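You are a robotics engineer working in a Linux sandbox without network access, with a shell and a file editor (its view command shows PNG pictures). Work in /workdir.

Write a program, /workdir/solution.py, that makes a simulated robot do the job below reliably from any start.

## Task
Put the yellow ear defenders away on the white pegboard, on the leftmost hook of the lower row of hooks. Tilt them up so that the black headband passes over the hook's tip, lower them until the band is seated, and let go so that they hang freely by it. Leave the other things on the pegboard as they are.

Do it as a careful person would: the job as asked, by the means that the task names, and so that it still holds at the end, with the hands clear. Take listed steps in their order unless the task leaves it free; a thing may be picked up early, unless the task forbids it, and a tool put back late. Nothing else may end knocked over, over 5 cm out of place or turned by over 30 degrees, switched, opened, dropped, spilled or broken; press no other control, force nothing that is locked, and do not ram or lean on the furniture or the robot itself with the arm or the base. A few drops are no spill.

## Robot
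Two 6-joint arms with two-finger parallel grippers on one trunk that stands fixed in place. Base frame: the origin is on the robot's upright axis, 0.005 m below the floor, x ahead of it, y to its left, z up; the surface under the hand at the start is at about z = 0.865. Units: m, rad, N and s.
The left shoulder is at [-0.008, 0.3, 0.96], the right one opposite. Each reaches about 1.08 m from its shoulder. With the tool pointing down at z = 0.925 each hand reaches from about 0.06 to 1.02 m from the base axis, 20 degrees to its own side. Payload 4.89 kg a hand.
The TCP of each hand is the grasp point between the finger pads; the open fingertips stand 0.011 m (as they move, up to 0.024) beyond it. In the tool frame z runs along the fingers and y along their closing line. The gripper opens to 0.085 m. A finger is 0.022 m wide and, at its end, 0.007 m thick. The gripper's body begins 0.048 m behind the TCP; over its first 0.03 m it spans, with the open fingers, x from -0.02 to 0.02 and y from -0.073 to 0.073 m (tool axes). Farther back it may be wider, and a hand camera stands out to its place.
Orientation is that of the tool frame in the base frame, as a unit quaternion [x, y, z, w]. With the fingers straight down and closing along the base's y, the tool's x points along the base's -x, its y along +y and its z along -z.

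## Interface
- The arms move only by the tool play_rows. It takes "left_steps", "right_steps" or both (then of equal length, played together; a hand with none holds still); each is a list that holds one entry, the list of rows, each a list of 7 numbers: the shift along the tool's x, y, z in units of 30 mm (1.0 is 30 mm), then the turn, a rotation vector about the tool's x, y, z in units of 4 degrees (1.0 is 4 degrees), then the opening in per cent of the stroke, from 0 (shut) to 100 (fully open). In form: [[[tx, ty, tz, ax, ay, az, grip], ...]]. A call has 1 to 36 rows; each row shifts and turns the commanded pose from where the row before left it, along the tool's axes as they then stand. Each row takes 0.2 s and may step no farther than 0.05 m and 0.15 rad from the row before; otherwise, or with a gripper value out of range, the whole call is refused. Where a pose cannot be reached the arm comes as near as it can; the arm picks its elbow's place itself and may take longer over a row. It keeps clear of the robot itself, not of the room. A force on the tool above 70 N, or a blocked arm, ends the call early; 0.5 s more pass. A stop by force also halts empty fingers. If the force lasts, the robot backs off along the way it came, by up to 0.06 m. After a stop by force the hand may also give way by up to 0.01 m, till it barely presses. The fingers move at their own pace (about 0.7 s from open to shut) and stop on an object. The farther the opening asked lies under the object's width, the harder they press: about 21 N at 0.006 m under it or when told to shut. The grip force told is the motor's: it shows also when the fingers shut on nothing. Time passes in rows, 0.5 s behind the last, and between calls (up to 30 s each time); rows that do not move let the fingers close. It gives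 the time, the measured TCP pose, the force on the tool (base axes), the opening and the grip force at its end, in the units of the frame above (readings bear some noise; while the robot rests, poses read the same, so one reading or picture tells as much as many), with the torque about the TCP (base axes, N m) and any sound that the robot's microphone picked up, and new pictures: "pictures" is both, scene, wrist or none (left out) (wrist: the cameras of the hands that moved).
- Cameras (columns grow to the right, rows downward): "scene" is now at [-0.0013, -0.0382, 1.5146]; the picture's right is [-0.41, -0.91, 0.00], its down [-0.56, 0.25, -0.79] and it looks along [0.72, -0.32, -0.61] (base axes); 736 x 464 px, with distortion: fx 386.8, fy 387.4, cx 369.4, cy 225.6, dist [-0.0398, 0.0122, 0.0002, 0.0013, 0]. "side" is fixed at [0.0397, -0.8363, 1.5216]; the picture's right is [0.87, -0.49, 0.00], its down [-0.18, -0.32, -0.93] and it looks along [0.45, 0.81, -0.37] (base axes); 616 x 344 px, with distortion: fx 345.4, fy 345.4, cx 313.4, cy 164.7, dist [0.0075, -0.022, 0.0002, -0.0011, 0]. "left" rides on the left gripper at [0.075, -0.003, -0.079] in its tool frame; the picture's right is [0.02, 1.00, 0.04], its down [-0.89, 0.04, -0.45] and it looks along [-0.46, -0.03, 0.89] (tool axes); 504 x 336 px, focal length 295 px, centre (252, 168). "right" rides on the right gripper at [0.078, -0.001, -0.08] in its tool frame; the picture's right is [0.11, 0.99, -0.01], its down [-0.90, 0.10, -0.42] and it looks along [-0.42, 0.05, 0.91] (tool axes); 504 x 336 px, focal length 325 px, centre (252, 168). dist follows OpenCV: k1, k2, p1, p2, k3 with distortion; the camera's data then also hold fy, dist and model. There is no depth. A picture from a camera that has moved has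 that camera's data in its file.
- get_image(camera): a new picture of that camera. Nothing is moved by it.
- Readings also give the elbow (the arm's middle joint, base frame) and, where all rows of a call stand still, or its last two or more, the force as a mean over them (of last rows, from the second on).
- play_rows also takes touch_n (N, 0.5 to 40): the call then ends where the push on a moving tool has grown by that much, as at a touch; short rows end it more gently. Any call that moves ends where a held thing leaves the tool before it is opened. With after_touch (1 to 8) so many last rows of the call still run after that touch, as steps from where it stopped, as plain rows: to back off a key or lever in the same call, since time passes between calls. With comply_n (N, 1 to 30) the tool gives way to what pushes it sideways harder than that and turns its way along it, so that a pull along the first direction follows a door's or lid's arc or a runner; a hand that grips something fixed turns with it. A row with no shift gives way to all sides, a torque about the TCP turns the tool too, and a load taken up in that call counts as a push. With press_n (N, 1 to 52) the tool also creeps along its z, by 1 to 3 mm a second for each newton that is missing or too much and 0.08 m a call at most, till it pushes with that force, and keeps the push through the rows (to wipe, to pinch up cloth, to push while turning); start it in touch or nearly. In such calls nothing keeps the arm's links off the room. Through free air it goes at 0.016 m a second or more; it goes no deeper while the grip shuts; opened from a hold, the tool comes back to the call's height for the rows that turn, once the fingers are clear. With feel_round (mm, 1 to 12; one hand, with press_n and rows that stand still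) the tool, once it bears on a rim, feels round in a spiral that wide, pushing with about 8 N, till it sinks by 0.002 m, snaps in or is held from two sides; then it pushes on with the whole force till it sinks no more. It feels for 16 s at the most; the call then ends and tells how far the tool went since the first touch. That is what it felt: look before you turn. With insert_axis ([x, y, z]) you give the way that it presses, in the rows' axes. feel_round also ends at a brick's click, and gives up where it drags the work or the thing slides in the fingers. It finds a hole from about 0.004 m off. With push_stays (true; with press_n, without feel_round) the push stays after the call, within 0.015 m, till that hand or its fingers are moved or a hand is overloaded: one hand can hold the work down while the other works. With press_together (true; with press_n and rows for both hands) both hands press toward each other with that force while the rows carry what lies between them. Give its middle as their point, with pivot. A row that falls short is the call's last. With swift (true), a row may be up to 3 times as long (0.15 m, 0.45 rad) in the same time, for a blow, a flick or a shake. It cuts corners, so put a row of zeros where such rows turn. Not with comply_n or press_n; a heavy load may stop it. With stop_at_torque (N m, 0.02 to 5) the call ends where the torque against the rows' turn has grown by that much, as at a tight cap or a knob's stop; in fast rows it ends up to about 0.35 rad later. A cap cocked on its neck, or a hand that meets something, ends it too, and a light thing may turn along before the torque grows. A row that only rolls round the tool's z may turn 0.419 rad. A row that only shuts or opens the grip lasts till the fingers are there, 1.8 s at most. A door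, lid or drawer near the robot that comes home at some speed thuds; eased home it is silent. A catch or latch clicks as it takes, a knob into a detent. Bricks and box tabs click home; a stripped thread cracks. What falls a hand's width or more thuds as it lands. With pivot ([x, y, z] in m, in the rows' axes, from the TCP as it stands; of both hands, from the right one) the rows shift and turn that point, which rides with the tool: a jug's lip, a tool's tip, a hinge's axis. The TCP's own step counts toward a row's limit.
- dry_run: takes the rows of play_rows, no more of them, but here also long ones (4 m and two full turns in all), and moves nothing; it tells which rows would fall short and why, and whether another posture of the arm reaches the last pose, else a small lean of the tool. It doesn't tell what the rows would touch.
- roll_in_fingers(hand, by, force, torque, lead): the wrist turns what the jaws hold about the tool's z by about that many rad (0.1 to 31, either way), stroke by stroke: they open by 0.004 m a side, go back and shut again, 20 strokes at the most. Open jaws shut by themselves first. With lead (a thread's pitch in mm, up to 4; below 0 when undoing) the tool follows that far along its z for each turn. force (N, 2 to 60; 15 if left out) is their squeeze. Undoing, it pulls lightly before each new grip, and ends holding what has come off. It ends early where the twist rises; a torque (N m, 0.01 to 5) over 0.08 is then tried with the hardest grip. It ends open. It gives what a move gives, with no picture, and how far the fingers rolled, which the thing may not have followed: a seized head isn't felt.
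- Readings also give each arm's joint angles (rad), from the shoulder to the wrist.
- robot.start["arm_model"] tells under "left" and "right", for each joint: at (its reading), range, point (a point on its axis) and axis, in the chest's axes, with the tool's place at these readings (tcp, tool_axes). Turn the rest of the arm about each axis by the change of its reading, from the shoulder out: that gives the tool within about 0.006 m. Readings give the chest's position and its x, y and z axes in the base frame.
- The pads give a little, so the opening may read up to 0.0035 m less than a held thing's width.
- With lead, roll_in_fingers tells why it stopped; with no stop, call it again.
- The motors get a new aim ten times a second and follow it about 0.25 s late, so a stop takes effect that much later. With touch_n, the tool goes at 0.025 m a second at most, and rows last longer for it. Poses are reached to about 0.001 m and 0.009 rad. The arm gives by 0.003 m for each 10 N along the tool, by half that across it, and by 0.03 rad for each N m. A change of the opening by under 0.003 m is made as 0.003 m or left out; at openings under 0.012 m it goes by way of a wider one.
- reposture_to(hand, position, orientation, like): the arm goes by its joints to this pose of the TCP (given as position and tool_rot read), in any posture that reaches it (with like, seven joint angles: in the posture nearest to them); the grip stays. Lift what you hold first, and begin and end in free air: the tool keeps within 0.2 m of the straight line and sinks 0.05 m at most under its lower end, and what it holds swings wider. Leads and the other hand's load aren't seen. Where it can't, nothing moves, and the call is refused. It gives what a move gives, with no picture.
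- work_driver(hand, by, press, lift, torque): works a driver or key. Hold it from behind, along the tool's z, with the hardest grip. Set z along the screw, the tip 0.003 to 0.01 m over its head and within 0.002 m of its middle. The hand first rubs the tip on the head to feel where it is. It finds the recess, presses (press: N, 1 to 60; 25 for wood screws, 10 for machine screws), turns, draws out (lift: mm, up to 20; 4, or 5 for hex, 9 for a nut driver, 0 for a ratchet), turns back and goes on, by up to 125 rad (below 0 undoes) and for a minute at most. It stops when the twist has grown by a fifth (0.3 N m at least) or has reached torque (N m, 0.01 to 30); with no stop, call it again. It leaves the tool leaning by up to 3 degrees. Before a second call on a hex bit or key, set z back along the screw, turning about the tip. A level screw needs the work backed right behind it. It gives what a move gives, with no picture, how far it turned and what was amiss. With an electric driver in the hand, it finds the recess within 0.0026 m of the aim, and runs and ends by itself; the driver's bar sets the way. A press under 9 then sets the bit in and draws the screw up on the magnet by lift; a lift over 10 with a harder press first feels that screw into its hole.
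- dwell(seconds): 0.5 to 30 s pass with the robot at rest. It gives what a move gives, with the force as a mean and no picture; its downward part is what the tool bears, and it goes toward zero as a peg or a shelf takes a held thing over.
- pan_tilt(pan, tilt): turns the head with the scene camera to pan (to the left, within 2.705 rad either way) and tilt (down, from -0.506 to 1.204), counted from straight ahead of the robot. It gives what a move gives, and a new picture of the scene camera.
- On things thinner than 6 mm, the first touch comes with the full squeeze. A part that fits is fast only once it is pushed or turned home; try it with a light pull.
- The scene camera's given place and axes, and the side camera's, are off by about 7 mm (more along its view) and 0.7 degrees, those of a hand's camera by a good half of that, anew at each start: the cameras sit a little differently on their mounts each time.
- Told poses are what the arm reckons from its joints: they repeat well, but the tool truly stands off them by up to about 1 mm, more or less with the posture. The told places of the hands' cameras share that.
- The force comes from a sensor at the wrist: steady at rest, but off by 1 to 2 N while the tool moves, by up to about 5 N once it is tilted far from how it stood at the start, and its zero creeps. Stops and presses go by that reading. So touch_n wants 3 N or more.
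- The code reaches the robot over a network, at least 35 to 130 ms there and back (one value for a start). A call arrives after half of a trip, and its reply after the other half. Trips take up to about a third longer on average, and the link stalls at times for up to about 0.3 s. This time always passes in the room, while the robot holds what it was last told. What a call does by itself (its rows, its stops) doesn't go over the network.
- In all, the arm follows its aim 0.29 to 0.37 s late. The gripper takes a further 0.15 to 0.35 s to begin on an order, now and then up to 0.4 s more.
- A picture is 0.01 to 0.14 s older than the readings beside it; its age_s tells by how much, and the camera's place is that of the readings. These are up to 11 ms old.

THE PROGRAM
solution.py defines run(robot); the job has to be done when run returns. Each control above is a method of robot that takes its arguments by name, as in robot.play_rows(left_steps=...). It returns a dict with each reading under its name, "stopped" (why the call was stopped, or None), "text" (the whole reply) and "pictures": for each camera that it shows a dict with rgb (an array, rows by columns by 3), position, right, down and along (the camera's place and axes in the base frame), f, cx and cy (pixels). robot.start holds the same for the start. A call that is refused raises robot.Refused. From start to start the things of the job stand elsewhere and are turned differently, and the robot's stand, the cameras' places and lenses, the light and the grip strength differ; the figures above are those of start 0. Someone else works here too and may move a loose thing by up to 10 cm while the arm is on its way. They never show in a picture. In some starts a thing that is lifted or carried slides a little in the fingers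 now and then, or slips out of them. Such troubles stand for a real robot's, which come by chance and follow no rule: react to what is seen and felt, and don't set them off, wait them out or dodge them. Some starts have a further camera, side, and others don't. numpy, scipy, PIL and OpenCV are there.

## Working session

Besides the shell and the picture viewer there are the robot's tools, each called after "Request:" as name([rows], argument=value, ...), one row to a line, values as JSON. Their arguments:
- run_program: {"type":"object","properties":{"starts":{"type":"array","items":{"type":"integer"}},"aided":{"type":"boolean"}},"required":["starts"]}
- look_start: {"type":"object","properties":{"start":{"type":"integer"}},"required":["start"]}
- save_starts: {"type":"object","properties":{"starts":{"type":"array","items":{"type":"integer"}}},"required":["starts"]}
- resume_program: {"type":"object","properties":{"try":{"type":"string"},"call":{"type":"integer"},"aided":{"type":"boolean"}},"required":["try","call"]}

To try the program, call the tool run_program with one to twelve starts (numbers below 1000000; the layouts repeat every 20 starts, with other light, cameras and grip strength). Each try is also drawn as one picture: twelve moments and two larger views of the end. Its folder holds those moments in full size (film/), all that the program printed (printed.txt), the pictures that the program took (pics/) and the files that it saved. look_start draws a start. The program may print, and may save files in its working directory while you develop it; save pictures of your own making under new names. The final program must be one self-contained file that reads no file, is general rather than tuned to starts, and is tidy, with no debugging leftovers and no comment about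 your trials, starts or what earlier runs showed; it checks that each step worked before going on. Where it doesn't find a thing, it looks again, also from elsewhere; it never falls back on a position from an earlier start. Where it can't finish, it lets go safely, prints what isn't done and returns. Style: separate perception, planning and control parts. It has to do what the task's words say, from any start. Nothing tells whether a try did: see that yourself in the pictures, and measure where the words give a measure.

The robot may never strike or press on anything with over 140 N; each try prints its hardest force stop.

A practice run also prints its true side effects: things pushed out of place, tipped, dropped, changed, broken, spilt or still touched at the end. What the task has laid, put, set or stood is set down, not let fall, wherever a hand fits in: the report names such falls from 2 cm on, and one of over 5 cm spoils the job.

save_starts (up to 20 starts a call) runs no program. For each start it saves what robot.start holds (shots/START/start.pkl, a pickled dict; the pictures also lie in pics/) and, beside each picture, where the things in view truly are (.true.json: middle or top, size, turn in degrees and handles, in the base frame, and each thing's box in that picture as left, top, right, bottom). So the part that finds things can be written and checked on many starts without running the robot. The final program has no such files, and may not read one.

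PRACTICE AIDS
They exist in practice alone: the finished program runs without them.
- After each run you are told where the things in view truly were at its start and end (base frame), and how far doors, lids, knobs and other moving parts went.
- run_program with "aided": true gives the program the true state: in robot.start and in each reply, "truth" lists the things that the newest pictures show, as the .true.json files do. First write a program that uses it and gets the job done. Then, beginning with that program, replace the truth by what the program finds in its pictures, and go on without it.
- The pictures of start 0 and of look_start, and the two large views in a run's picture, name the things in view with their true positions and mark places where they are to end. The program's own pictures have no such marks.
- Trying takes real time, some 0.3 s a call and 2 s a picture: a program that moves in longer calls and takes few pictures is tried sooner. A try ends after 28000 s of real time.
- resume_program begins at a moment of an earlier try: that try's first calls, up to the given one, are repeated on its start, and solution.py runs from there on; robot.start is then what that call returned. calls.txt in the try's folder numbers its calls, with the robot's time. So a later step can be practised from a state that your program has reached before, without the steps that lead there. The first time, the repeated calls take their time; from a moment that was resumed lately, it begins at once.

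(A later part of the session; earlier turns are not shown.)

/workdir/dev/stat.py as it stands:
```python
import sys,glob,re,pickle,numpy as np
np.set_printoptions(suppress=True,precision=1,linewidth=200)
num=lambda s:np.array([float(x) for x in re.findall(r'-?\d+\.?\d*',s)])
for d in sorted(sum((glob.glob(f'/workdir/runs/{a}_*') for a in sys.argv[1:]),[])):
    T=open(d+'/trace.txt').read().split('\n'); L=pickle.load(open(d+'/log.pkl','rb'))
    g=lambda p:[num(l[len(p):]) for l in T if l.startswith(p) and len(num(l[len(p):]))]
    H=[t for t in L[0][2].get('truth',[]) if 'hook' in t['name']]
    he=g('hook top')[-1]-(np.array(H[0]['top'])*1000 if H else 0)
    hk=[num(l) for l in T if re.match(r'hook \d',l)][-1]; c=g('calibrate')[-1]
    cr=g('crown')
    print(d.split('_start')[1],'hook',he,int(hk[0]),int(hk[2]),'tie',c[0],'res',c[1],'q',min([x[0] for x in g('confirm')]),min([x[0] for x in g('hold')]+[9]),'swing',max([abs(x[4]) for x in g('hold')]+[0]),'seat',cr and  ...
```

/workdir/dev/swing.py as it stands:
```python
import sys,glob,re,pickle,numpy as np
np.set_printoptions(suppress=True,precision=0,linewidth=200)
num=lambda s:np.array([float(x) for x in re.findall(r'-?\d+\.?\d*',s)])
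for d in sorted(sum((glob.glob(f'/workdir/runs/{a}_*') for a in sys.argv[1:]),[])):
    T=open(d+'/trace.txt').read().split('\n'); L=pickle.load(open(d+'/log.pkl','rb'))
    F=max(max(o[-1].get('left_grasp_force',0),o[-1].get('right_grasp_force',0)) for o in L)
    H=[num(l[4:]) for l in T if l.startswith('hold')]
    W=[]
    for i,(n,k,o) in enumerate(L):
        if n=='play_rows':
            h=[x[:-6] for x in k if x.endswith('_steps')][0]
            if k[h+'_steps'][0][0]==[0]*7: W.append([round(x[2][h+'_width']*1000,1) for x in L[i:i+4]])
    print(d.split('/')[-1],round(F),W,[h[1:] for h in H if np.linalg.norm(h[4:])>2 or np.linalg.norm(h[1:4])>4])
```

Request:
run_program(starts=[34,35,36,37,38,39,40,41,42,43,44,45])

```text
start 34: the program ran to its end; ended at 127 s after 85 calls; force stops 0; side effects: none; picture: runs/022_start34/film.png
truly, at the start (base frame, m): ear defenders middle [0.358, -0.31, 0.896], turned 18.0 degrees; bottom left pegboard hook top [0.939, -0.037, 1.316], turned -94.0 degrees
truly, at the end (base frame, m): ear defenders middle [0.926, -0.036, 1.233], turned -94.0 degrees; bottom left pegboard hook top [0.939, -0.037, 1.316], turned -94.0 degrees
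truly, parts that move: parts scale tare button slides from 0 (shut) to 2 (open) mm: -0 at the start, -0 to -0 on the way, -0 at the end; top right small parts cabinet drawer slides from 0 (shut) to 125 (open) mm: 0 at the start, 0 to 0 on the way, 0 at the end; second right small parts cabinet drawer slides from 0 (shut) to 125 (open) mm: 0 at the start, 0 to 0 on the way, 0 at the end; first aid cabinet door turns from 0 (shut) to 105 (open) degrees: 0 at the start, 0 to 0 on the way, 0 at the end; top middle small parts cabinet drawer slides from 0 (shut) to 125 (open) mm: 0 at the start, 0 to 0 on the way, 0 at the end; third right small parts cabinet drawer slides from 0 (shut) to 125 (open) mm: 0 at the start, 0 to 0 on the way, 0 at the end; second middle small parts cabinet drawer slides from 0 (shut) to 125 (open) mm: 0 at the start, 0 to 0 on the way, 0 at the end; bottom right small parts cabinet drawer slides from 0 (shut) to 125 (open) mm: 0 at the start, 0 to 0 on the way, 0 at the end
Setback: the ear defenders are not where they were seen.
Done: the ear defenders hang by their band on the hook.

start 35: the program ran to its end; ended at 101 s after 65 calls; force stops 0; side effects: none; picture: runs/022_start35/film.png
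truly, at the start (base frame, m): ear defenders middle [0.374, -0.216, 0.901], turned -113.0 degrees; bottom left pegboard hook top [0.94, -0.066, 1.322], turned -95.0 degrees
truly, at the end (base frame, m): ear defenders middle [0.928, -0.063, 1.238], turned -95.0 degrees; bottom left pegboard hook top [0.94, -0.066, 1.322], turned -95.0 degrees
truly, parts that move: parts scale tare button slides from 0 (shut) to 2 (open) mm: -0 at the start, -0 to -0 on the way, -0 at the end; top right small parts cabinet drawer slides from 0 (shut) to 125 (open) mm: 0 at the start, 0 to 0 on the way, 0 at the end; second right small parts cabinet drawer slides from 0 (shut) to 125 (open) mm: 0 at the start, 0 to 0 on the way, 0 at the end; first aid cabinet door turns from 0 (shut) to 105 (open) degrees: 0 at the start, 0 to 0 on the way, 0 at the end; top middle small parts cabinet drawer slides from 0 (shut) to 125 (open) mm: 0 at the start, 0 to 0 on the way, 0 at the end; third right small parts cabinet drawer slides from 0 (shut) to 125 (open) mm: 0 at the start, 0 to 0 on the way, 0 at the end; second middle small parts cabinet drawer slides from 0 (shut) to 125 (open) mm: 0 at the start, 0 to 0 on the way, 0 at the end; bottom right small parts cabinet drawer slides from 0 (shut) to 125 (open) mm: 0 at the start, 0 to 0 on the way, 0 at the end
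Done: the ear defenders hang by their band on the hook.

start 36: the program ran to its end; ended at 127 s after 78 calls; force stops 0; side effects: none; picture: runs/022_start36/film.png
truly, at the start (base frame, m): ear defenders middle [0.306, 0.074, 0.892], turned -178.0 degrees; bottom left pegboard hook top [0.95, 0.04, 1.313], turned -86.0 degrees
truly, at the end (base frame, m): ear defenders middle [0.938, 0.043, 1.229], turned -86.0 degrees; bottom left pegboard hook top [0.95, 0.04, 1.313], turned -86.0 degrees
truly, parts that move: top right small parts cabinet drawer slides from 0 (shut) to 125 (open) mm: 0 at the start, 0 to 0 on the way, 0 at the end; second right small parts cabinet drawer slides from 0 (shut) to 125 (open) mm: 0 at the start, 0 to 0 on the way, 0 at the end; third right small parts cabinet drawer slides from 0 (shut) to 125 (open) mm: 0 at the start, 0 to 0 on the way, 0 at the end; first aid cabinet door turns from 0 (shut) to 105 (open) degrees: 0 at the start, 0 to 0 on the way, 0 at the end; top middle small parts cabinet drawer slides from 0 (shut) to 125 (open) mm: 0 at the start, 0 to 0 on the way, 0 at the end; second middle small parts cabinet drawer slides from 0 (shut) to 125 (open) mm: 0 at the start, 0 to 0 on the way, 0 at the end; bottom right small parts cabinet drawer slides from 0 (shut) to 125 (open) mm: 0 at the start, 0 to 0 on the way, 0 at the end; third middle small parts cabinet drawer slides from 0 (shut) to 125 (open) mm: 0 at the start, 0 to 0 on the way, 0 at the end
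Setback: the ear defenders are not where they were seen.
Done: the ear defenders hang by their band on the hook.

start 37: the program ran to its end; ended at 104 s after 68 calls; force stops 0; side effects: none; picture: runs/022_start37/film.png
truly, at the start (base frame, m): ear defenders middle [0.396, 0.072, 0.905], turned 56.0 degrees; bottom left pegboard hook top [0.931, 0.054, 1.326], turned -88.0 degrees
truly, at the end (base frame, m): ear defenders middle [0.918, 0.054, 1.242], turned -88.0 degrees; bottom left pegboard hook top [0.931, 0.054, 1.326], turned -88.0 degrees
truly, parts that move: parts scale tare button slides from 0 (shut) to 2 (open) mm: -0 at the start, -0 to -0 on the way, -0 at the end; top right small parts cabinet drawer slides from 0 (shut) to 125 (open) mm: 0 at the start, 0 to 0 on the way, 0 at the end; second right small parts cabinet drawer slides from 0 (shut) to 125 (open) mm: 0 at the start, 0 to 0 on the way, 0 at the end; third right small parts cabinet drawer slides from 0 (shut) to 125 (open) mm: 0 at the start, 0 to 0 on the way, 0 at the end; first aid cabinet door turns from 0 (shut) to 105 (open) degrees: 0 at the start, 0 to 0 on the way, 0 at the end; top middle small parts cabinet drawer slides from 0 (shut) to 125 (open) mm: 0 at the start, 0 to 0 on the way, 0 at the end; second middle small parts cabinet drawer slides from 0 (shut) to 125 (open) mm: 0 at the start, 0 to 0 on the way, 0 at the end; bottom right small parts cabinet drawer slides from 0 (shut) to 125 (open) mm: 0 at the start, 0 to 0 on the way, 0 at the end
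Done: the ear defenders hang by their band on the hook.

start 38: the program ran to its end; ended at 109 s after 66 calls; force stops 0; side effects: none; picture: runs/022_start38/film.png
truly, at the start (base frame, m): ear defenders middle [0.312, -0.15, 0.892], turned 34.0 degrees; bottom left pegboard hook top [0.928, 0.088, 1.313], turned -89.0 degrees
truly, at the end (base frame, m): ear defenders middle [0.916, 0.09, 1.229], turned -89.0 degrees; bottom left pegboard hook top [0.928, 0.088, 1.313], turned -89.0 degrees
truly, parts that move: parts scale tare button slides from 0 (shut) to 2 (open) mm: -0 at the start, -0 to -0 on the way, -0 at the end; top right small parts cabinet drawer slides from 0 (shut) to 125 (open) mm: 0 at the start, 0 to 0 on the way, 0 at the end; second right small parts cabinet drawer slides from 0 (shut) to 125 (open) mm: 0 at the start, 0 to 0 on the way, 0 at the end; third right small parts cabinet drawer slides from 0 (shut) to 125 (open) mm: 0 at the start, 0 to 0 on the way, 0 at the end; first aid cabinet door turns from 0 (shut) to 105 (open) degrees: 0 at the start, 0 to 0 on the way, 0 at the end; top middle small parts cabinet drawer slides from 0 (shut) to 125 (open) mm: 0 at the start, 0 to 0 on the way, 0 at the end; second middle small parts cabinet drawer slides from 0 (shut) to 125 (open) mm: 0 at the start, 0 to 0 on the way, 0 at the end; bottom right small parts cabinet drawer slides from 0 (shut) to 125 (open) mm: 0 at the start, 0 to 0 on the way, 0 at the end
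Done: the ear defenders hang by their band on the hook.

start 39: the program ran to its end; ended at 110 s after 71 calls; force stops 0; side effects: none; picture: runs/022_start39/film.png
truly, at the start (base frame, m): ear defenders middle [0.414, 0.108, 0.9], turned -170.0 degrees; bottom left pegboard hook top [0.935, 0.05, 1.321], turned -90.0 degrees
truly, at the end (base frame, m): ear defenders middle [0.923, 0.048, 1.237], turned -90.0 degrees; bottom left pegboard hook top [0.935, 0.05, 1.321], turned -90.0 degrees
truly, parts that move: parts scale tare button slides from 0 (shut) to 2 (open) mm: -0 at the start, -0 to -0 on the way, -0 at the end; top right small parts cabinet drawer slides from 0 (shut) to 125 (open) mm: 0 at the start, 0 to 0 on the way, 0 at the end; second right small parts cabinet drawer slides from 0 (shut) to 125 (open) mm: 0 at the start, 0 to 0 on the way, 0 at the end; first aid cabinet door turns from 0 (shut) to 105 (open) degrees: 0 at the start, 0 to 0 on the way, 0 at the end; top middle small parts cabinet drawer slides from 0 (shut) to 125 (open) mm: 0 at the start, 0 to 0 on the way, 0 at the end; third right small parts cabinet drawer slides from 0 (shut) to 125 (open) mm: 0 at the start, 0 to 0 on the way, 0 at the end; second middle small parts cabinet drawer slides from 0 (shut) to 125 (open) mm: 0 at the start, 0 to 0 on the way, 0 at the end; bottom right small parts cabinet drawer slides from 0 (shut) to 125 (open) mm: 0 at the start, 0 to 0 on the way, 0 at the end
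Done: the ear defenders hang by their band on the hook.

start 40: the program ran to its end; ended at 100 s after 65 calls; force stops 0; side effects: none; picture: runs/022_start40/film.png
truly, at the start (base frame, m): ear defenders middle [0.392, -0.265, 0.906], turned -14.0 degrees; bottom left pegboard hook top [0.918, 0.017, 1.327], turned -90.0 degrees
truly, at the end (base frame, m): ear defenders middle [0.906, 0.018, 1.243], turned -91.0 degrees; bottom left pegboard hook top [0.918, 0.017, 1.327], turned -90.0 degrees
truly, parts that move: parts scale tare button slides from 0 (shut) to 2 (open) mm: -0 at the start, -0 to -0 on the way, -0 at the end; top right small parts cabinet drawer slides from 0 (shut) to 125 (open) mm: 0 at the start, 0 to 0 on the way, 0 at the end; second right small parts cabinet drawer slides from 0 (shut) to 125 (open) mm: 0 at the start, 0 to 0 on the way, 0 at the end; first aid cabinet door turns from 0 (shut) to 105 (open) degrees: 0 at the start, 0 to 0 on the way, 0 at the end; top middle small parts cabinet drawer slides from 0 (shut) to 125 (open) mm: 0 at the start, 0 to 0 on the way, 0 at the end; third right small parts cabinet drawer slides from 0 (shut) to 125 (open) mm: 0 at the start, 0 to 0 on the way, 0 at the end; second middle small parts cabinet drawer slides from 0 (shut) to 125 (open) mm: 0 at the start, 0 to 0 on the way, 0 at the end; bottom right small parts cabinet drawer slides from 0 (shut) to 125 (open) mm: 0 at the start, 0 to 0 on the way, 0 at the end
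Done: the ear defenders hang by their band on the hook.

start 41: the program ran to its end; ended at 178 s after 103 calls; force stops 0; side effects: none; picture: runs/022_start41/film.png
truly, at the start (base frame, m): ear defenders middle [0.349, -0.094, 0.9], turned 153.0 degrees; bottom left pegboard hook top [0.998, -0.035, 1.32], turned -97.0 degrees
truly, at the end (base frame, m): ear defenders middle [0.986, -0.032, 1.236], turned -97.0 degrees; bottom left pegboard hook top [0.998, -0.035, 1.32], turned -97.0 degrees
truly, parts that move: parts scale tare button slides from 0 (shut) to 2 (open) mm: -0 at the start, -0 to -0 on the way, -0 at the end; top right small parts cabinet drawer slides from 0 (shut) to 125 (open) mm: 0 at the start, 0 to 0 on the way, 0 at the end; second right small parts cabinet drawer slides from 0 (shut) to 125 (open) mm: 0 at the start, 0 to 0 on the way, 0 at the end; first aid cabinet door turns from 0 (shut) to 105 (open) degrees: 0 at the start, 0 to 0 on the way, 0 at the end; top middle small parts cabinet drawer slides from 0 (shut) to 125 (open) mm: 0 at the start, 0 to 0 on the way, 0 at the end; third right small parts cabinet drawer slides from 0 (shut) to 125 (open) mm: 0 at the start, 0 to 0 on the way, 0 at the end; second middle small parts cabinet drawer slides from 0 (shut) to 125 (open) mm: 0 at the start, 0 to 0 on the way, 0 at the end; bottom right small parts cabinet drawer slides from 0 (shut) to 125 (open) mm: 0 at the start, 0 to 0 on the way, 0 at the end
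Setback: the ear defenders have swung too far in the fingers.
Setback: the left hand cannot reach [0.34, -0.18, 1.0].
Done: the ear defenders hang by their band on the hook.

start 42: the program ran to its end; ended at 104 s after 65 calls; force stops 0; side effects: none; picture: runs/022_start42/film.png
truly, at the start (base frame, m): ear defenders middle [0.347, 0.013, 0.911], turned 135.0 degrees; bottom left pegboard hook top [0.935, 0.036, 1.332], turned -88.0 degrees
truly, at the end (base frame, m): ear defenders middle [0.923, 0.037, 1.248], turned -88.0 degrees; bottom left pegboard hook top [0.935, 0.036, 1.332], turned -88.0 degrees
truly, parts that move: parts scale tare button slides from 0 (shut) to 2 (open) mm: -0 at the start, -0 to -0 on the way, -0 at the end; top right small parts cabinet drawer slides from 0 (shut) to 125 (open) mm: 0 at the start, 0 to 0 on the way, 0 at the end; second right small parts cabinet drawer slides from 0 (shut) to 125 (open) mm: 0 at the start, 0 to 0 on the way, 0 at the end; first aid cabinet door turns from 0 (shut) to 105 (open) degrees: 0 at the start, 0 to 0 on the way, 0 at the end; top middle small parts cabinet drawer slides from 0 (shut) to 125 (open) mm: 0 at the start, 0 to 0 on the way, 0 at the end; third right small parts cabinet drawer slides from 0 (shut) to 125 (open) mm: 0 at the start, 0 to 0 on the way, 0 at the end; second middle small parts cabinet drawer slides from 0 (shut) to 125 (open) mm: 0 at the start, 0 to 0 on the way, 0 at the end; bottom right small parts cabinet drawer slides from 0 (shut) to 125 (open) mm: 0 at the start, 0 to 0 on the way, 0 at the end
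Done: the ear defenders hang by their band on the hook.

start 43: the program ran to its end; ended at 99 s after 65 calls; force stops 0; side effects: none; picture: runs/022_start43/film.png
truly, at the start (base frame, m): ear defenders middle [0.374, 0.004, 0.906], turned -145.0 degrees; bottom left pegboard hook top [0.937, 0.083, 1.327], turned -86.0 degrees
truly, at the end (base frame, m): ear defenders middle [0.924, 0.085, 1.243], turned -86.0 degrees; bottom left pegboard hook top [0.937, 0.083, 1.327], turned -86.0 degrees
truly, parts that move: parts scale tare button slides from 0 (shut) to 2 (open) mm: -0 at the start, -0 to -0 on the way, -0 at the end; top right small parts cabinet drawer slides from 0 (shut) to 125 (open) mm: 0 at the start, 0 to 0 on the way, 0 at the end; second right small parts cabinet drawer slides from 0 (shut) to 125 (open) mm: 0 at the start, 0 to 0 on the way, 0 at the end; first aid cabinet door turns from 0 (shut) to 105 (open) degrees: 0 at the start, 0 to 0 on the way, 0 at the end; top middle small parts cabinet drawer slides from 0 (shut) to 125 (open) mm: 0 at the start, 0 to 0 on the way, 0 at the end; third right small parts cabinet drawer slides from 0 (shut) to 125 (open) mm: 0 at the start, 0 to 0 on the way, 0 at the end; second middle small parts cabinet drawer slides from 0 (shut) to 125 (open) mm: 0 at the start, 0 to 0 on the way, 0 at the end; bottom right small parts cabinet drawer slides from 0 (shut) to 125 (open) mm: 0 at the start, 0 to 0 on the way, 0 at the end
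Done: the ear defenders hang by their band on the hook.

start 44: the program ran to its end; ended at 100 s after 65 calls; force stops 0; side effects: none; picture: runs/022_start44/film.png
truly, at the start (base frame, m): ear defenders middle [0.362, -0.062, 0.906], turned -2.0 degrees; bottom left pegboard hook top [0.969, 0.177, 1.327], turned -85.0 degrees
truly, at the end (base frame, m): ear defenders middle [0.957, 0.177, 1.243], turned -85.0 degrees; bottom left pegboard hook top [0.969, 0.177, 1.327], turned -85.0 degrees
truly, parts that move: parts scale tare button slides from 0 (shut) to 2 (open) mm: -0 at the start, -0 to -0 on the way, -0 at the end; top right small parts cabinet drawer slides from 0 (shut) to 125 (open) mm: 0 at the start, 0 to 0 on the way, 0 at the end; second right small parts cabinet drawer slides from 0 (shut) to 125 (open) mm: 0 at the start, 0 to 0 on the way, 0 at the end; first aid cabinet door turns from 0 (shut) to 105 (open) degrees: 0 at the start, 0 to 0 on the way, 0 at the end; top middle small parts cabinet drawer slides from 0 (shut) to 125 (open) mm: 0 at the start, 0 to 0 on the way, 0 at the end; third right small parts cabinet drawer slides from 0 (shut) to 125 (open) mm: 0 at the start, 0 to 0 on the way, 0 at the end; second middle small parts cabinet drawer slides from 0 (shut) to 125 (open) mm: 0 at the start, 0 to 0 on the way, 0 at the end; middle bench drawer slides from 0 (shut) to 360 (open) mm: 0 at the start, 0 to 0 on the way, 0 at the end
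Done: the ear defenders hang by their band on the hook.

start 45: the program ran to its end; ended at 129 s after 78 calls; force stops 0; side effects: none; picture: runs/022_start45/film.png
truly, at the start (base frame, m): ear defenders middle [0.349, -0.167, 0.904], turned -77.0 degrees; bottom left pegboard hook top [0.963, 0.223, 1.325], turned -86.0 degrees
truly, at the end (base frame, m): ear defenders middle [0.951, 0.223, 1.241], turned -87.0 degrees; bottom left pegboard hook top [0.963, 0.223, 1.325], turned -86.0 degrees
truly, parts that move: parts scale tare button slides from 0 (shut) to 2 (open) mm: -0 at the start, -0 to -0 on the way, -0 at the end; top right small parts cabinet drawer slides from 0 (shut) to 125 (open) mm: 0 at the start, 0 to 0 on the way, 0 at the end; second right small parts cabinet drawer slides from 0 (shut) to 125 (open) mm: 0 at the start, 0 to 0 on the way, 0 at the end; first aid cabinet door turns from 0 (shut) to 105 (open) degrees: 0 at the start, 0 to 0 on the way, 0 at the end; top middle small parts cabinet drawer slides from 0 (shut) to 125 (open) mm: 0 at the start, 0 to 0 on the way, 0 at the end; third right small parts cabinet drawer slides from 0 (shut) to 125 (open) mm: 0 at the start, 0 to 0 on the way, 0 at the end; second middle small parts cabinet drawer slides from 0 (shut) to 125 (open) mm: 0 at the start, 0 to 0 on the way, 0 at the end; bottom right small parts cabinet drawer slides from 0 (shut) to 125 (open) mm: 0 at the start, 0 to 0 on the way, 0 at the end
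Setback: the ear defenders are not where they were seen.
Done: the ear defenders hang by their band on the hook.
```

```bash
cd /workdir && python dev/stat.py 022; python dev/swing.py 022; wc -l src/*; cat dev/build.py
```

```text
34 hook [ 939.6  -37.4 1317.2] 2 46 tie 0.174 res 0.248 q 0.84 0.83 swing 3.1 seat [ 0.1 14.1 31.2] end [ 1.3 12.5 31.2 -0.8] 0.846
35 hook [ 940.7  -64.4 1322.2] 2 46 tie 0.056 res 0.156 q 0.84 0.793 swing 5.1 seat [-1.1 16.9 33.1] end [ 2.8 11.6 31.7 -2.4] 0.804
36 hook [ 948.8   38.  1312.9] 2 44 tie 0.079 res 0.231 q 0.88 0.905 swing 10.1 seat [ 2.4 11.9 29.3] end [ 2.6 10.  30.  -4.5] 0.927
37 hook [ 930.6   53.4 1326.8] 2 46 tie 0.06 res 0.184 q 0.86 0.894 swing 5.8 seat [ 0.5 12.8 31.4] end [ 0.4 11.1 31.5 -1. ] 0.9
38 hook [ 927.5   88.  1314. ] 2 44 tie 0.077 res 0.19 q 0.79 0.861 swing 2.1 seat [-0.3 11.8 29.6] end [ 1.7 10.8 31.  -3.1] 0.93
39 hook [ 935.    51.  1321.4] 2 42 tie 0.173 res 0.234 q 0.91 0.606 swing 2.7 seat [-0.2 13.8 29.2] end [ 0.3 13.8 30.4  0.5] 0.793
40 hook [ 917.6   18.  1328.4] 2 46 tie 0.028 res 0.156 q 0.88 0.902 swing 1.6 seat [ 0.2 12.2 30.9] end [ 1.9 11.  31.1 -1.5] 0.937
41 hook [ 997.5  -35.3 1320.6] 2 46 tie 0.119 res 0.145 q 0.88 0.888 swing 15.4 seat [ 0.5 13.4 31.3] end [ 1.1 12.1 32.  -2.8] 0.917
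42 hook [ 935.2   33.6 1331.4] 2 44 tie 0.172 res 0.176 q 0.8 0.927 swing 1.7 seat [-0.5 13.2 29.7] end [ 0.9 12.2 29.3 -1.6] 0.942
43 hook [ 936.9   81.9 1327.1] 2 46 tie 0.048 res 0.148 q 0.91 0.875 swing 12.2 seat [ 1.4 13.8 30.2] end [ 1.7 12.  31.5 -3.1] 0.929
44 hook [ 968.8  178.6 1328. ] 2 46 tie 0.019 res 0.145 q 0.85 0.859 swing 0.6 seat [ 1.2 12.8 30. ] end [ 1.6 12.  31.2 -0.5] 0.947
45 hook [ 964.9  221.5 1325.3] 2 50 tie 0.157 res 0.27 q 0.91 0.921 swing 0.7 seat [ 0.7 12.1 34.1] end [ 2.1 10.9 33.7 -1.8] 0.947
022_start34 46 [[11.2, 11.2, 11.2, 11.2]] [array([-2.,  3.,  2.,  3., -3.,  3.]), array([-1., -0.,  4.,  2., -2., -0.])]
022_start35 41 [[11.2, 11.2, 11.2, 11.2]] [array([-3.,  0.,  0.,  5., -5.,  3.])]
022_start36 38 [[11.2, 11.2, 11.2, 11.2]] [array([ -2.,   0.,  -2.,  10., -11.,   2.])]
022_start37 39 [[11.2, 11.2, 11.2, 11.2]] [array([-2.,  1., -0.,  6., -6.,  2.]), array([-2., -1.,  5.,  2., -2., -0.])]
022_start38 36 [[10.4, 10.4, 10.4, 10.4]] [array([-0.,  1.,  3.,  2., -1., -2.])]
022_start39 26 [[11.2, 11.2, 11.2, 11.2]] [array([-6.,  1.,  3.,  3.,  2.,  2.]), array([ 3., -1., -1., -2., -2., -1.])]
022_start40 26 [[11.2, 11.2, 11.2, 11.2]] [array([-2.,  3., -0.,  2., -0.,  2.])]
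022_start41 38 [[11.1, 11.1, 11.1, 11.1], [10.5, 10.5, 10.5, 10.5]] [array([ -4.,  -1.,   0.,  15., -17.,   2.]), array([ 0., -0.,  2.,  2.,  3.,  1.])]
022_start42 43 [[11.2, 11.2, 11.2, 11.2]] [array([-3.,  1.,  3.,  2., -1.,  2.])]
022_start43 36 [[11.1, 11.1, 11.1, 11.1]] [array([ -2.,   2.,  -9.,  12., -11.,   2.])]
022_start44 37 [[11.3, 11.3, 11.3, 11.3]] [array([-1.,  2.,  2.,  1., -0.,  2.])]
022_start45 30 [[11.1, 11.1, 11.1, 11.1]] [array([-2.,  2., -0.,  1., -0.,  2.])]
   83 src/00_head.py
   69 src/10_view.py
  145 src/20_board.py
   54 src/25_hook.py
  161 src/30_defenders.py
   62 src/35_search.py
  160 src/40_plan.py
  123 src/50_control.py
  266 src/60_job.py
 1123 total
import glob,sys
src=''.join(open(f).read() for f in sorted(glob.glob('/workdir/src/[0-9]*.py')))
if sys.argv[1:]==['final']:
    src=''.join(l for l in src.splitlines(True) if not l.rstrip().endswith('# DEV'))
else:
    src+='''

np.set_printoptions(suppress=True,precision=1,linewidth=200)
_T=[]
def trace(*a): _T.append(' '.join(str(np.round(x,3) if isinstance(x,(float,np.floating)) else x) for x in a))
_print=print
def print(*a): _T.append(' '.join(map(str,a))); _print(*a)
class _Rec:
    def __init__(s,r): s.r=r; s.start=r.start; s.Refused=r.Refused; s.log=[('start',{},r.start)]; s.last=r.start
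    def __getattr__(s,n):
        def f(**k):
            o=getattr(s.r,n)(**k)
            if 'clock' in o: s.last=o
            s.log.append((n,k,dict(s.last,**o)))
            if n=='dry_run': _T.append(f"  [{len(s.log)-1}] dry {len(list(k.values())[0][0])} {o['text'][:140]}"); return o
            h=[x[:-6] for x in k if x.endswith('_steps')]
            _T.append(f"  [{len(s.log)-1}] {n} {s.last['clock']} "+(f"{h[0]} {len(k[h[0]+'_steps'][0])} {o[h[0]+'_position']} F{o[h[0]+'_contact_force']} w{o[h[0]+'_width']} {(o['stopped'] or '')[:70]}" if h else str(k)))
            return o
        return f
_run=run
def run(robot):
    import pickle
    r=_Rec(robot)
    try: _run(r)
    finally:
        pickle.dump(r.log,open('log.pkl','wb')); open('trace.txt','w').write('\\n'.join(_T)+'\\n')
'''
open('/workdir/solution.py','w').write(src)
```

```bash
cd /workdir && python dev/build.py final && wc -l solution.py && sed -n 1,420p solution.py
```

```text
1107 solution.py
"""Hang the ear defenders by their band on the pegboard's lower left hook.

The pegboard and the hanging defenders share one convention of axes: x to the
right, y up, z out of the board. Poses are 4x4 matrices; units are m and rad.
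"""
from dataclasses import dataclass

import cv2
import numpy as np
from scipy import ndimage
from scipy.optimize import least_squares
from scipy.sparse import coo_matrix, csgraph
from scipy.spatial import cKDTree
from scipy.spatial.transform import Rotation

X, Y, Z = np.eye(3)
DEG = np.pi / 180
OUTWARD = {"left": 1, "right": -1}
OTHER = {"left": "right", "right": "left"}


class Setback(Exception):
    """A step did not work out."""


class Mishap(Setback):
    """The defenders were moved or slipped away; the plan itself may be sound."""


# --------------------------------------------------------------------------
# Geometry
# --------------------------------------------------------------------------

def unit(vector):
    return np.asarray(vector, float) / max(np.linalg.norm(vector), 1e-12)


def turn(vector):
    return cv2.Rodrigues(np.asarray(vector, float))[0]


def turn_of(matrix):
    return Rotation.from_matrix(matrix).as_rotvec()


def pose(rotation, position=(0, 0, 0)):
    result = np.eye(4)
    result[:3, :3], result[:3, 3] = rotation, position
    return result


def pose_from_axes(axes, position):
    return pose(turn(turn_of(np.column_stack(axes))), position)


def inverse(frame):
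    return pose(frame[:3, :3].T, -frame[:3, 3] @ frame[:3, :3])


def place(frame, points):
    return np.asarray(points, float) @ frame[:3, :3].T + frame[:3, 3]


def shifted(frame, offset):
    return pose(frame[:3, :3], frame[:3, 3] + offset)


def nudged(frame, change):
    """The frame after a shift and a turn (six numbers) in its own axes."""
    return frame @ pose(turn(change[3:6]), change[:3])


def separation(a, b):
    """Distance and angle between two poses."""
    step = inverse(a) @ b
    return np.linalg.norm(step[:3, 3]), np.linalg.norm(turn_of(step[:3, :3]))


def upright(yaw):
    """Axes of a wall that faces the robot when yaw is zero."""
    return turn(Z * yaw) @ np.column_stack([-Y, Z, -X])


# --------------------------------------------------------------------------
# Perception: pictures
# --------------------------------------------------------------------------

class View:
    """An undistorted picture with its pinhole camera."""

    def __init__(self, camera, picture, mount_error=np.zeros(6)):
        self.camera = camera
        self.f = picture["f"]
        self.centre = np.array([picture["cx"], picture["cy"]], float)
        self.rgb = np.asarray(picture["rgb"], np.float32)
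        if np.any(picture.get("dist", 0)):
            ideal = np.array([[self.f, 0, picture["cx"]], [0, self.f, picture["cy"]], Z])
            lens = ideal.copy()
            lens[1, 1] = picture.get("fy", self.f)
            self.rgb = cv2.undistort(self.rgb, lens, np.array(picture["dist"], float), None, ideal)
        axes = picture["right"], picture["down"], picture["along"]
        self.pose = nudged(pose_from_axes(axes, picture["position"]), mount_error)
        self.size = np.array(self.rgb.shape[1::-1])
        self.shade = np.log(self.rgb.mean(axis=2) + 10)
        red, green, blue = cv2.split(cv2.GaussianBlur(self.rgb, (0, 0), 0.7))
        self.yellowness = (red + green - 2 * blue) / np.sqrt(red + green + 20) / 3
        self.darkness = -np.sqrt(red + green + 5) / 3 - self.yellowness
        self.hidden = np.zeros(self.rgb.shape[:2], np.uint8)

    @property
    def eye(self):
        return self.pose[:3, 3]

    def project(self, points):
        local = (points - self.eye) @ self.pose[:3, :3]
        return local[..., :2] / np.maximum(local[..., 2:], 0.005) * self.f + self.centre

    def rays(self, pixels):
        flat = (np.atleast_2d(pixels) - self.centre) / self.f
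        return np.column_stack([flat, np.ones(len(flat))]) @ self.pose[:3, :3].T

    def onto(self, plane, pixels):
        """Where the pixels' rays meet the frame's xy plane, in that frame."""
        eye, rays = place(inverse(plane), self.eye), self.rays(pixels) @ plane[:3, :3]
        return eye[:2] - rays[:, :2] * eye[2] / np.minimum(rays[:, 2:], -1e-3)

    def shows(self, pixels, margin=0):
        return ((pixels >= margin) & (pixels <= self.size - 1 - margin)).all(axis=-1)


def sample(image, pixels):
    return cv2.remap(image, pixels.astype(np.float32), None, cv2.INTER_LINEAR,
                     borderMode=cv2.BORDER_REPLICATE)


def blur(image, sigma):
    return cv2.GaussianBlur(image, (0, 0), sigma)


def peaks(image, spacing, floor):
    """Columns and rows of the local maxima over the floor, strongest first."""
    rows, columns = np.nonzero((image == ndimage.maximum_filter(image, spacing)) & (image > floor))
    return np.column_stack([columns, rows])[np.argsort(-image[rows, columns])]


def fill_hull(image, pixels, value):
    """Paints the convex hull of the pixels and returns its corners' indices."""
    hull = cv2.convexHull(pixels.astype(np.float32), returnPoints=False).ravel()
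    cv2.fillConvexPoly(image, np.round(pixels[hull] * 16).astype(np.int32), value, shift=4)
    return hull


# --------------------------------------------------------------------------
# Perception: the pegboard and its hooks
# --------------------------------------------------------------------------

STANDARD_PITCH = 0.0254


@dataclass
class Board:
    pose: np.ndarray  # at the lower left hole
    size: np.ndarray  # from there to the upper right hole
    pitch: float = STANDARD_PITCH


@dataclass
class Hook:
    pose: np.ndarray  # on the board, between the prongs and level with them
    length: float     # from the board to the bend
    rise: float       # of the tip over the bend


def dark_spots(shade, sigma):
    """Sub-pixel centres of small round dark spots."""
    response = blur(shade, 2 * sigma) - blur(shade, sigma)
    spots = peaks(response, 2 * round(1.5 * sigma) + 1, 0.015)
    dy, dx = np.gradient(response)
    (dxy, dxx), dyy = np.gradient(dx), np.gradient(dy, axis=0)
    dx, dy, dxx, dxy, dyy = (d[spots[:, 1], spots[:, 0]] for d in (dx, dy, dxx, dxy, dyy))
    determinant = dxx * dyy - dxy ** 2
    is_round = determinant > 0.17 * (dxx + dyy) ** 2
    step = np.column_stack([dxy * dy - dyy * dx, dxy * dx - dxx * dy])
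    return spots[is_round] + step[is_round] / determinant[is_round, None]


def largest_grid(points, pitch):
    """Indices, and columns and rows, of the points in the largest square grid."""
    pairs = cKDTree(points).query_pairs(1.2 * pitch, output_type="ndarray")
    steps = np.sort(abs(points[pairs[:, 0]] - points[pairs[:, 1]]), axis=1) / pitch
    pairs = pairs[np.linalg.norm(steps - [0, 1], axis=1) < 0.16]
    if not len(pairs):
        return np.zeros(0, int), np.zeros((0, 2))
    graph = coo_matrix((np.ones(len(pairs)), pairs.T), (len(points),) * 2).tocsr()
    groups = csgraph.connected_components(graph, directed=False)[1]
    seed = np.argmax(groups == np.bincount(groups).argmax())
    order, parent = csgraph.breadth_first_order(graph, seed, directed=False)
    cells = np.zeros_like(points)
    for i in order[1:]:
        cells[i] = cells[parent[i]] + np.round((points[i] - points[parent[i]]) / pitch)
    return order, cells[order]


def find_board(view):
    """The upright plane on which the picture's spots form a grid, or None."""
    spots = dark_spots(view.shade, 1.0)
    if len(spots) < 100:
        return None
    neighbours = cKDTree(spots).query(spots, 5)[1][:, 1:]

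    def wall(yaw, distance):
        return pose(upright(yaw), view.eye - distance * upright(yaw)[:, 2])

    def evenness(yaw):
        points = view.onto(wall(yaw, 1.0), spots)
        gaps = np.linalg.norm(points[neighbours] - points[:, None], axis=2) + 1e-9
        counts, edges = np.histogram(np.log(STANDARD_PITCH / gaps), 400, (-0.6, 0.6))
        counts = ndimage.gaussian_filter1d(counts.astype(float), 10)
        return counts.max(), yaw, np.exp(edges[counts.argmax():][:2].mean())

    plane = wall(*max(evenness(yaw) for yaw in np.arange(-30, 30, 0.5) * DEG)[1:])
    points = view.onto(plane, spots)
    members, cells = largest_grid(points, STANDARD_PITCH)
    if len(members) < 100:
        return None
    in_full_line = ((cells[:, None] == cells).sum(axis=1) >= 5).all(axis=1)
    holes = points[members][in_full_line]
    return Board(plane @ pose(np.eye(3), [*holes.min(axis=0), 0]), np.ptp(holes, axis=0))


def board_grid(low, high, step):
    """Points that cover a rectangle of the board's plane, as an image."""
    x, y = np.meshgrid(*(np.arange(a, b, step) for a, b in zip(low, high)))
    return np.dstack([x, y, np.zeros_like(x)])


def find_holes(view, board):
    """Pixels, and columns and rows, of the holes in a hand camera's picture."""
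    step, rim = 0.0015, 0.05
    points = place(board.pose, board_grid([-rim, -rim], board.size + rim, step))
    spots = dark_spots(sample(view.shade, view.project(points)), 2.2) * step - rim
    points = place(board.pose, np.column_stack([spots, np.zeros(len(spots))]))
    pixels = view.project(points)
    clear = view.shows(pixels, 6) & (np.linalg.norm(points - view.eye, axis=1) < 0.6)
    members, cells = largest_grid(spots[clear], STANDARD_PITCH)
    return pixels[clear][members], cells


def calibrate(views, board):
    """Fits the board's plane and the hand cameras' mount errors to the hole grid.

    Each picture numbers the holes from a corner of its own. Pair by pair these
    corners are tied a whole number of holes apart, the surest pair first.
    The views are left with their corrected poses.
    """
    told = [view.pose for view in views]
    holes = {i: find_holes(view, board) for i, view in enumerate(views)}
    holes = {i: found for i, found in holes.items() if len(found[0]) >= 40}
    by_hand = [[i for i in holes if views[i].camera == hand] for hand in OUTWARD]
    if min(map(len, by_hand)) < 2:
        raise Setback("the hand cameras do not show the pegboard's holes")

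    def unpack(x):
        errors = dict(zip(OUTWARD, x[3:15].reshape(2, 6)))
        for view, frame in zip(views, told):
            view.pose = nudged(frame, errors[view.camera])
        plane = nudged(board.pose, [0, 0, x[0], 0, x[1], 0])
        return plane, STANDARD_PITCH + x[2], errors, x[15:].reshape(-1, 2)

    def residuals(x):
        plane, pitch, _, corners = unpack(x)
        misses = np.concatenate([(views[i].onto(plane, pixels) - corners[i]) / pitch - cells
                                 for i, (pixels, cells) in holes.items()]).ravel() / 0.06
        slack = [(corners[a] - corners[b] - pitch * count) / 1e-5 for a, b, count in ties]
        return np.concatenate([np.arcsinh(misses), x[:15] / spread, *slack])

    spread = np.array([0.05, 0.1, 0.001] + 2 * ([0.004] * 3 + [0.007] * 3))
    ties = []
    x = np.zeros(15 + 2 * len(views))
    for i, (pixels, cells) in holes.items():
        corner = views[i].onto(board.pose, pixels) - STANDARD_PITCH * cells
        x[15 + 2 * i:17 + 2 * i] = np.median(corner, axis=0)
    links = [pair for group in by_hand for pair in zip(group, group[1:])]
    for a, b in links + [(by_hand[0][0], by_hand[1][0])]:
        x = least_squares(residuals, x, x_scale="jac", max_nfev=15).x
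        _, pitch, _, corners = unpack(x)
        ties.append((a, b, np.round((corners[a] - corners[b]) / pitch)))
    fit = least_squares(residuals, x, x_scale="jac", max_nfev=30)
    plane, pitch, errors, corners = unpack(fit.x)
    if np.median(abs(fit.fun)) > 0.6 or abs(fit.x[:15] / spread).max() > 4.5:
        raise Setback("the pictures of the pegboard do not agree")
    first_hole = (corners[min(holes)] + pitch / 2) % pitch - pitch / 2
    return Board(plane @ pose(np.eye(3), [*first_hole, 0]), board.size, pitch), errors


def wire_evidence(views, board):
    """A function that tells what share of the views has a thin dark line at board points."""
    kernel = cv2.getStructuringElement(cv2.MORPH_ELLIPSE, (11, 11))
    maps = []
    for view in views:
        lines = np.tanh(cv2.morphologyEx(blur(view.shade, 0.8), cv2.MORPH_BLACKHAT, kernel) / 0.2)
        pixels = np.indices(lines.shape)[::-1].reshape(2, -1).T
        cells = view.onto(board.pose, pixels) / board.pitch
        off_holes = np.linalg.norm(cells - np.round(cells), axis=1).reshape(lines.shape) > 0.22
        maps.append((view, lines, (off_holes & (view.hidden == 0)).astype(np.float32)))

    def evidence(points):
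        total, count = 0, 0
        for view, lines, usable in maps:
            pixels = view.project(place(board.pose, points))
            weight = view.shows(pixels) * sample(usable, pixels)
            total, count = total + weight * sample(lines, pixels), count + weight
        return total / np.maximum(count, 3)

    return evidence


def find_hook(views, board):
    """The leftmost hook of the lowest row, or None.

    A prong is a lone wire that all views see standing out from one point of the board.
    """
    evidence = wire_evidence(views, board)
    outward = np.array([0, 0.06, 1])
    roots = board_grid([-0.02, -0.02], board.size * [0.5, 1], 0.0015)
    score = np.mean([evidence(roots + out * outward) ** 2
                     for out in np.arange(0.02, 0.046, 0.003)], axis=0)
    score -= cv2.dilate(score, cv2.circle(np.zeros((13, 13), np.uint8), (6, 6), 6, 1))
    prongs = np.array([roots[row, column] for column, row in peaks(score, 9, 0.24)])
    if not len(prongs):
        return None
    lower_row = prongs[prongs[:, 1] < prongs[:, 1].min() + 0.04]
    leftmost = lower_row[lower_row[:, 0].argmin()]
    prongs = prongs[(abs(prongs - leftmost) < [0.045, 0.005, 1]).all(axis=1)]

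    def upturned_end(length, angle):
        run = np.arange(0.002, 0.03, 0.001)[:, None] * (turn(-X * angle) @ Z)
        gain = np.cumsum(evidence(prongs[:, None] + length * outward + run).mean(axis=0) - 0.5)
        return gain.max(), length, run[gain.argmax()]

    gain, length, tip = max((upturned_end(length, angle) for length in np.arange(0.03, 0.12, 0.002)
                             for angle in np.arange(45, 91, 9) * DEG), key=lambda end: end[0])
    if gain < 2:
        return None
    return Hook(board.pose @ pose(np.eye(3), prongs.mean(axis=0) + Y * outward * length / 2), length, tip[1])


# --------------------------------------------------------------------------
# Perception: the ear defenders
# --------------------------------------------------------------------------
# Their frame lies at the centre of the band's arc, with y toward its crown
# and x from cup to cup. Sizes are nominal: a common scale is fitted.

BLACK, YELLOW = 1, 2
BAND_RADIUS, BAND_HALF_WIDTH, BAND_HALF_THICKNESS = 0.053, 0.0165, 0.0036
CUP_DROP, CUP_HALF_WIDTH = 0.084, 0.041
MIDDLE = np.array([0, -0.04, 0])
RESTING = turn(X * -10 * DEG)  # on both cups and the crown
WIDE_REACHES = 24, 18, 12, 9, 6, 4, 3, 2


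def defender_parts():
    """Colour and corners of convex parts: two cushions and shells, then the band."""
    oval = np.linspace(0, 2 * np.pi, 32, endpoint=False)
    rings = {BLACK: [(13.2, 38.2, 34.1), (15.8, 46.9, 39.6), (19.1, 49.4, 41.2), (27.7, 49, 40)],
             YELLOW: [(27.7, 49, 40), (31.9, 49.8, 40.7), (48.9, 44.1, 36.8),
                      (54.6, 38.5, 30.4), (61.7, 22.2, 17.1), (62.8, 5, 5)]}
    parts = [(colour, np.array([(side * x, long * np.cos(a), wide * np.sin(a))
                                for x, long, wide in rings[colour] for a in oval]) / 1000
              - CUP_DROP * Y) for side in (-1, 1) for colour in rings]
    angles = np.array([*range(10, 110, 10), 106, 111, 114])
    angles = np.concatenate([-angles[::-1], [0], angles])
    taper = np.interp(abs(angles), [95, 106, 114], [1, 0.92, 0.45])
    profile = [(sy * y, sz * z) for y, z in ((1, 0.75), (0.45, 1)) for sy in (-1, 1) for sz in (-1, 1)]
    cuts = [np.array([(0, BAND_RADIUS + y * BAND_HALF_THICKNESS, z * BAND_HALF_WIDTH * width)
                      for y, z in profile]) @ turn(Z * angle * DEG)
            for angle, width in zip(angles, taper)]
    return parts + [(BLACK, np.vstack(pair)) for pair in zip(cuts, cuts[1:])]


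PARTS = defender_parts()
SURFACE = np.vstack([corners for _, corners in PARTS])


@dataclass
class Sighting:
    pose: np.ndarray
    scale: float = 1.0
    quality: float = 0.0  # share of the outline that the pictures confirm

    @property
    def middle(self):
        return place(self.pose, MIDDLE * self.scale)

    @property
    def surface(self):
        return place(self.pose, SURFACE * self.scale)

    def moved(self, frame):
        return Sighting(frame @ self.pose, self.scale, self.quality)


def centred(axes, middle):
    """Pose of the defenders with these axes and their middle at this point."""
    return pose(axes, middle - axes @ MIDDLE)


def gripper_parts(opening):
    """Corners of convex parts that enclose the fingers and the palm, in the tool frame."""
    tip, gap = 0.024 - 0.013 * (opening / 0.085) ** 2, opening / 2
    cuts = [(tip, 0.012, gap, gap + 0.009), (tip - 0.036, 0.012, gap, gap + 0.014),
            (tip - 0.045, 0.02, gap, gap + 0.018), (-0.06, 0.02, 0, gap + 0.04),
            (-0.14, 0.04, 0, 0.05)]
    return [np.array([(sign * half, side * y, z) for z, half, *span in pair
                      for y in span for sign in (-1, 1)])
            for pair in zip(cuts, cuts[1:]) for side in (-1, 1)]


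def hide_gripper(view, tool, opening):
    for corners in gripper_parts(opening):
```

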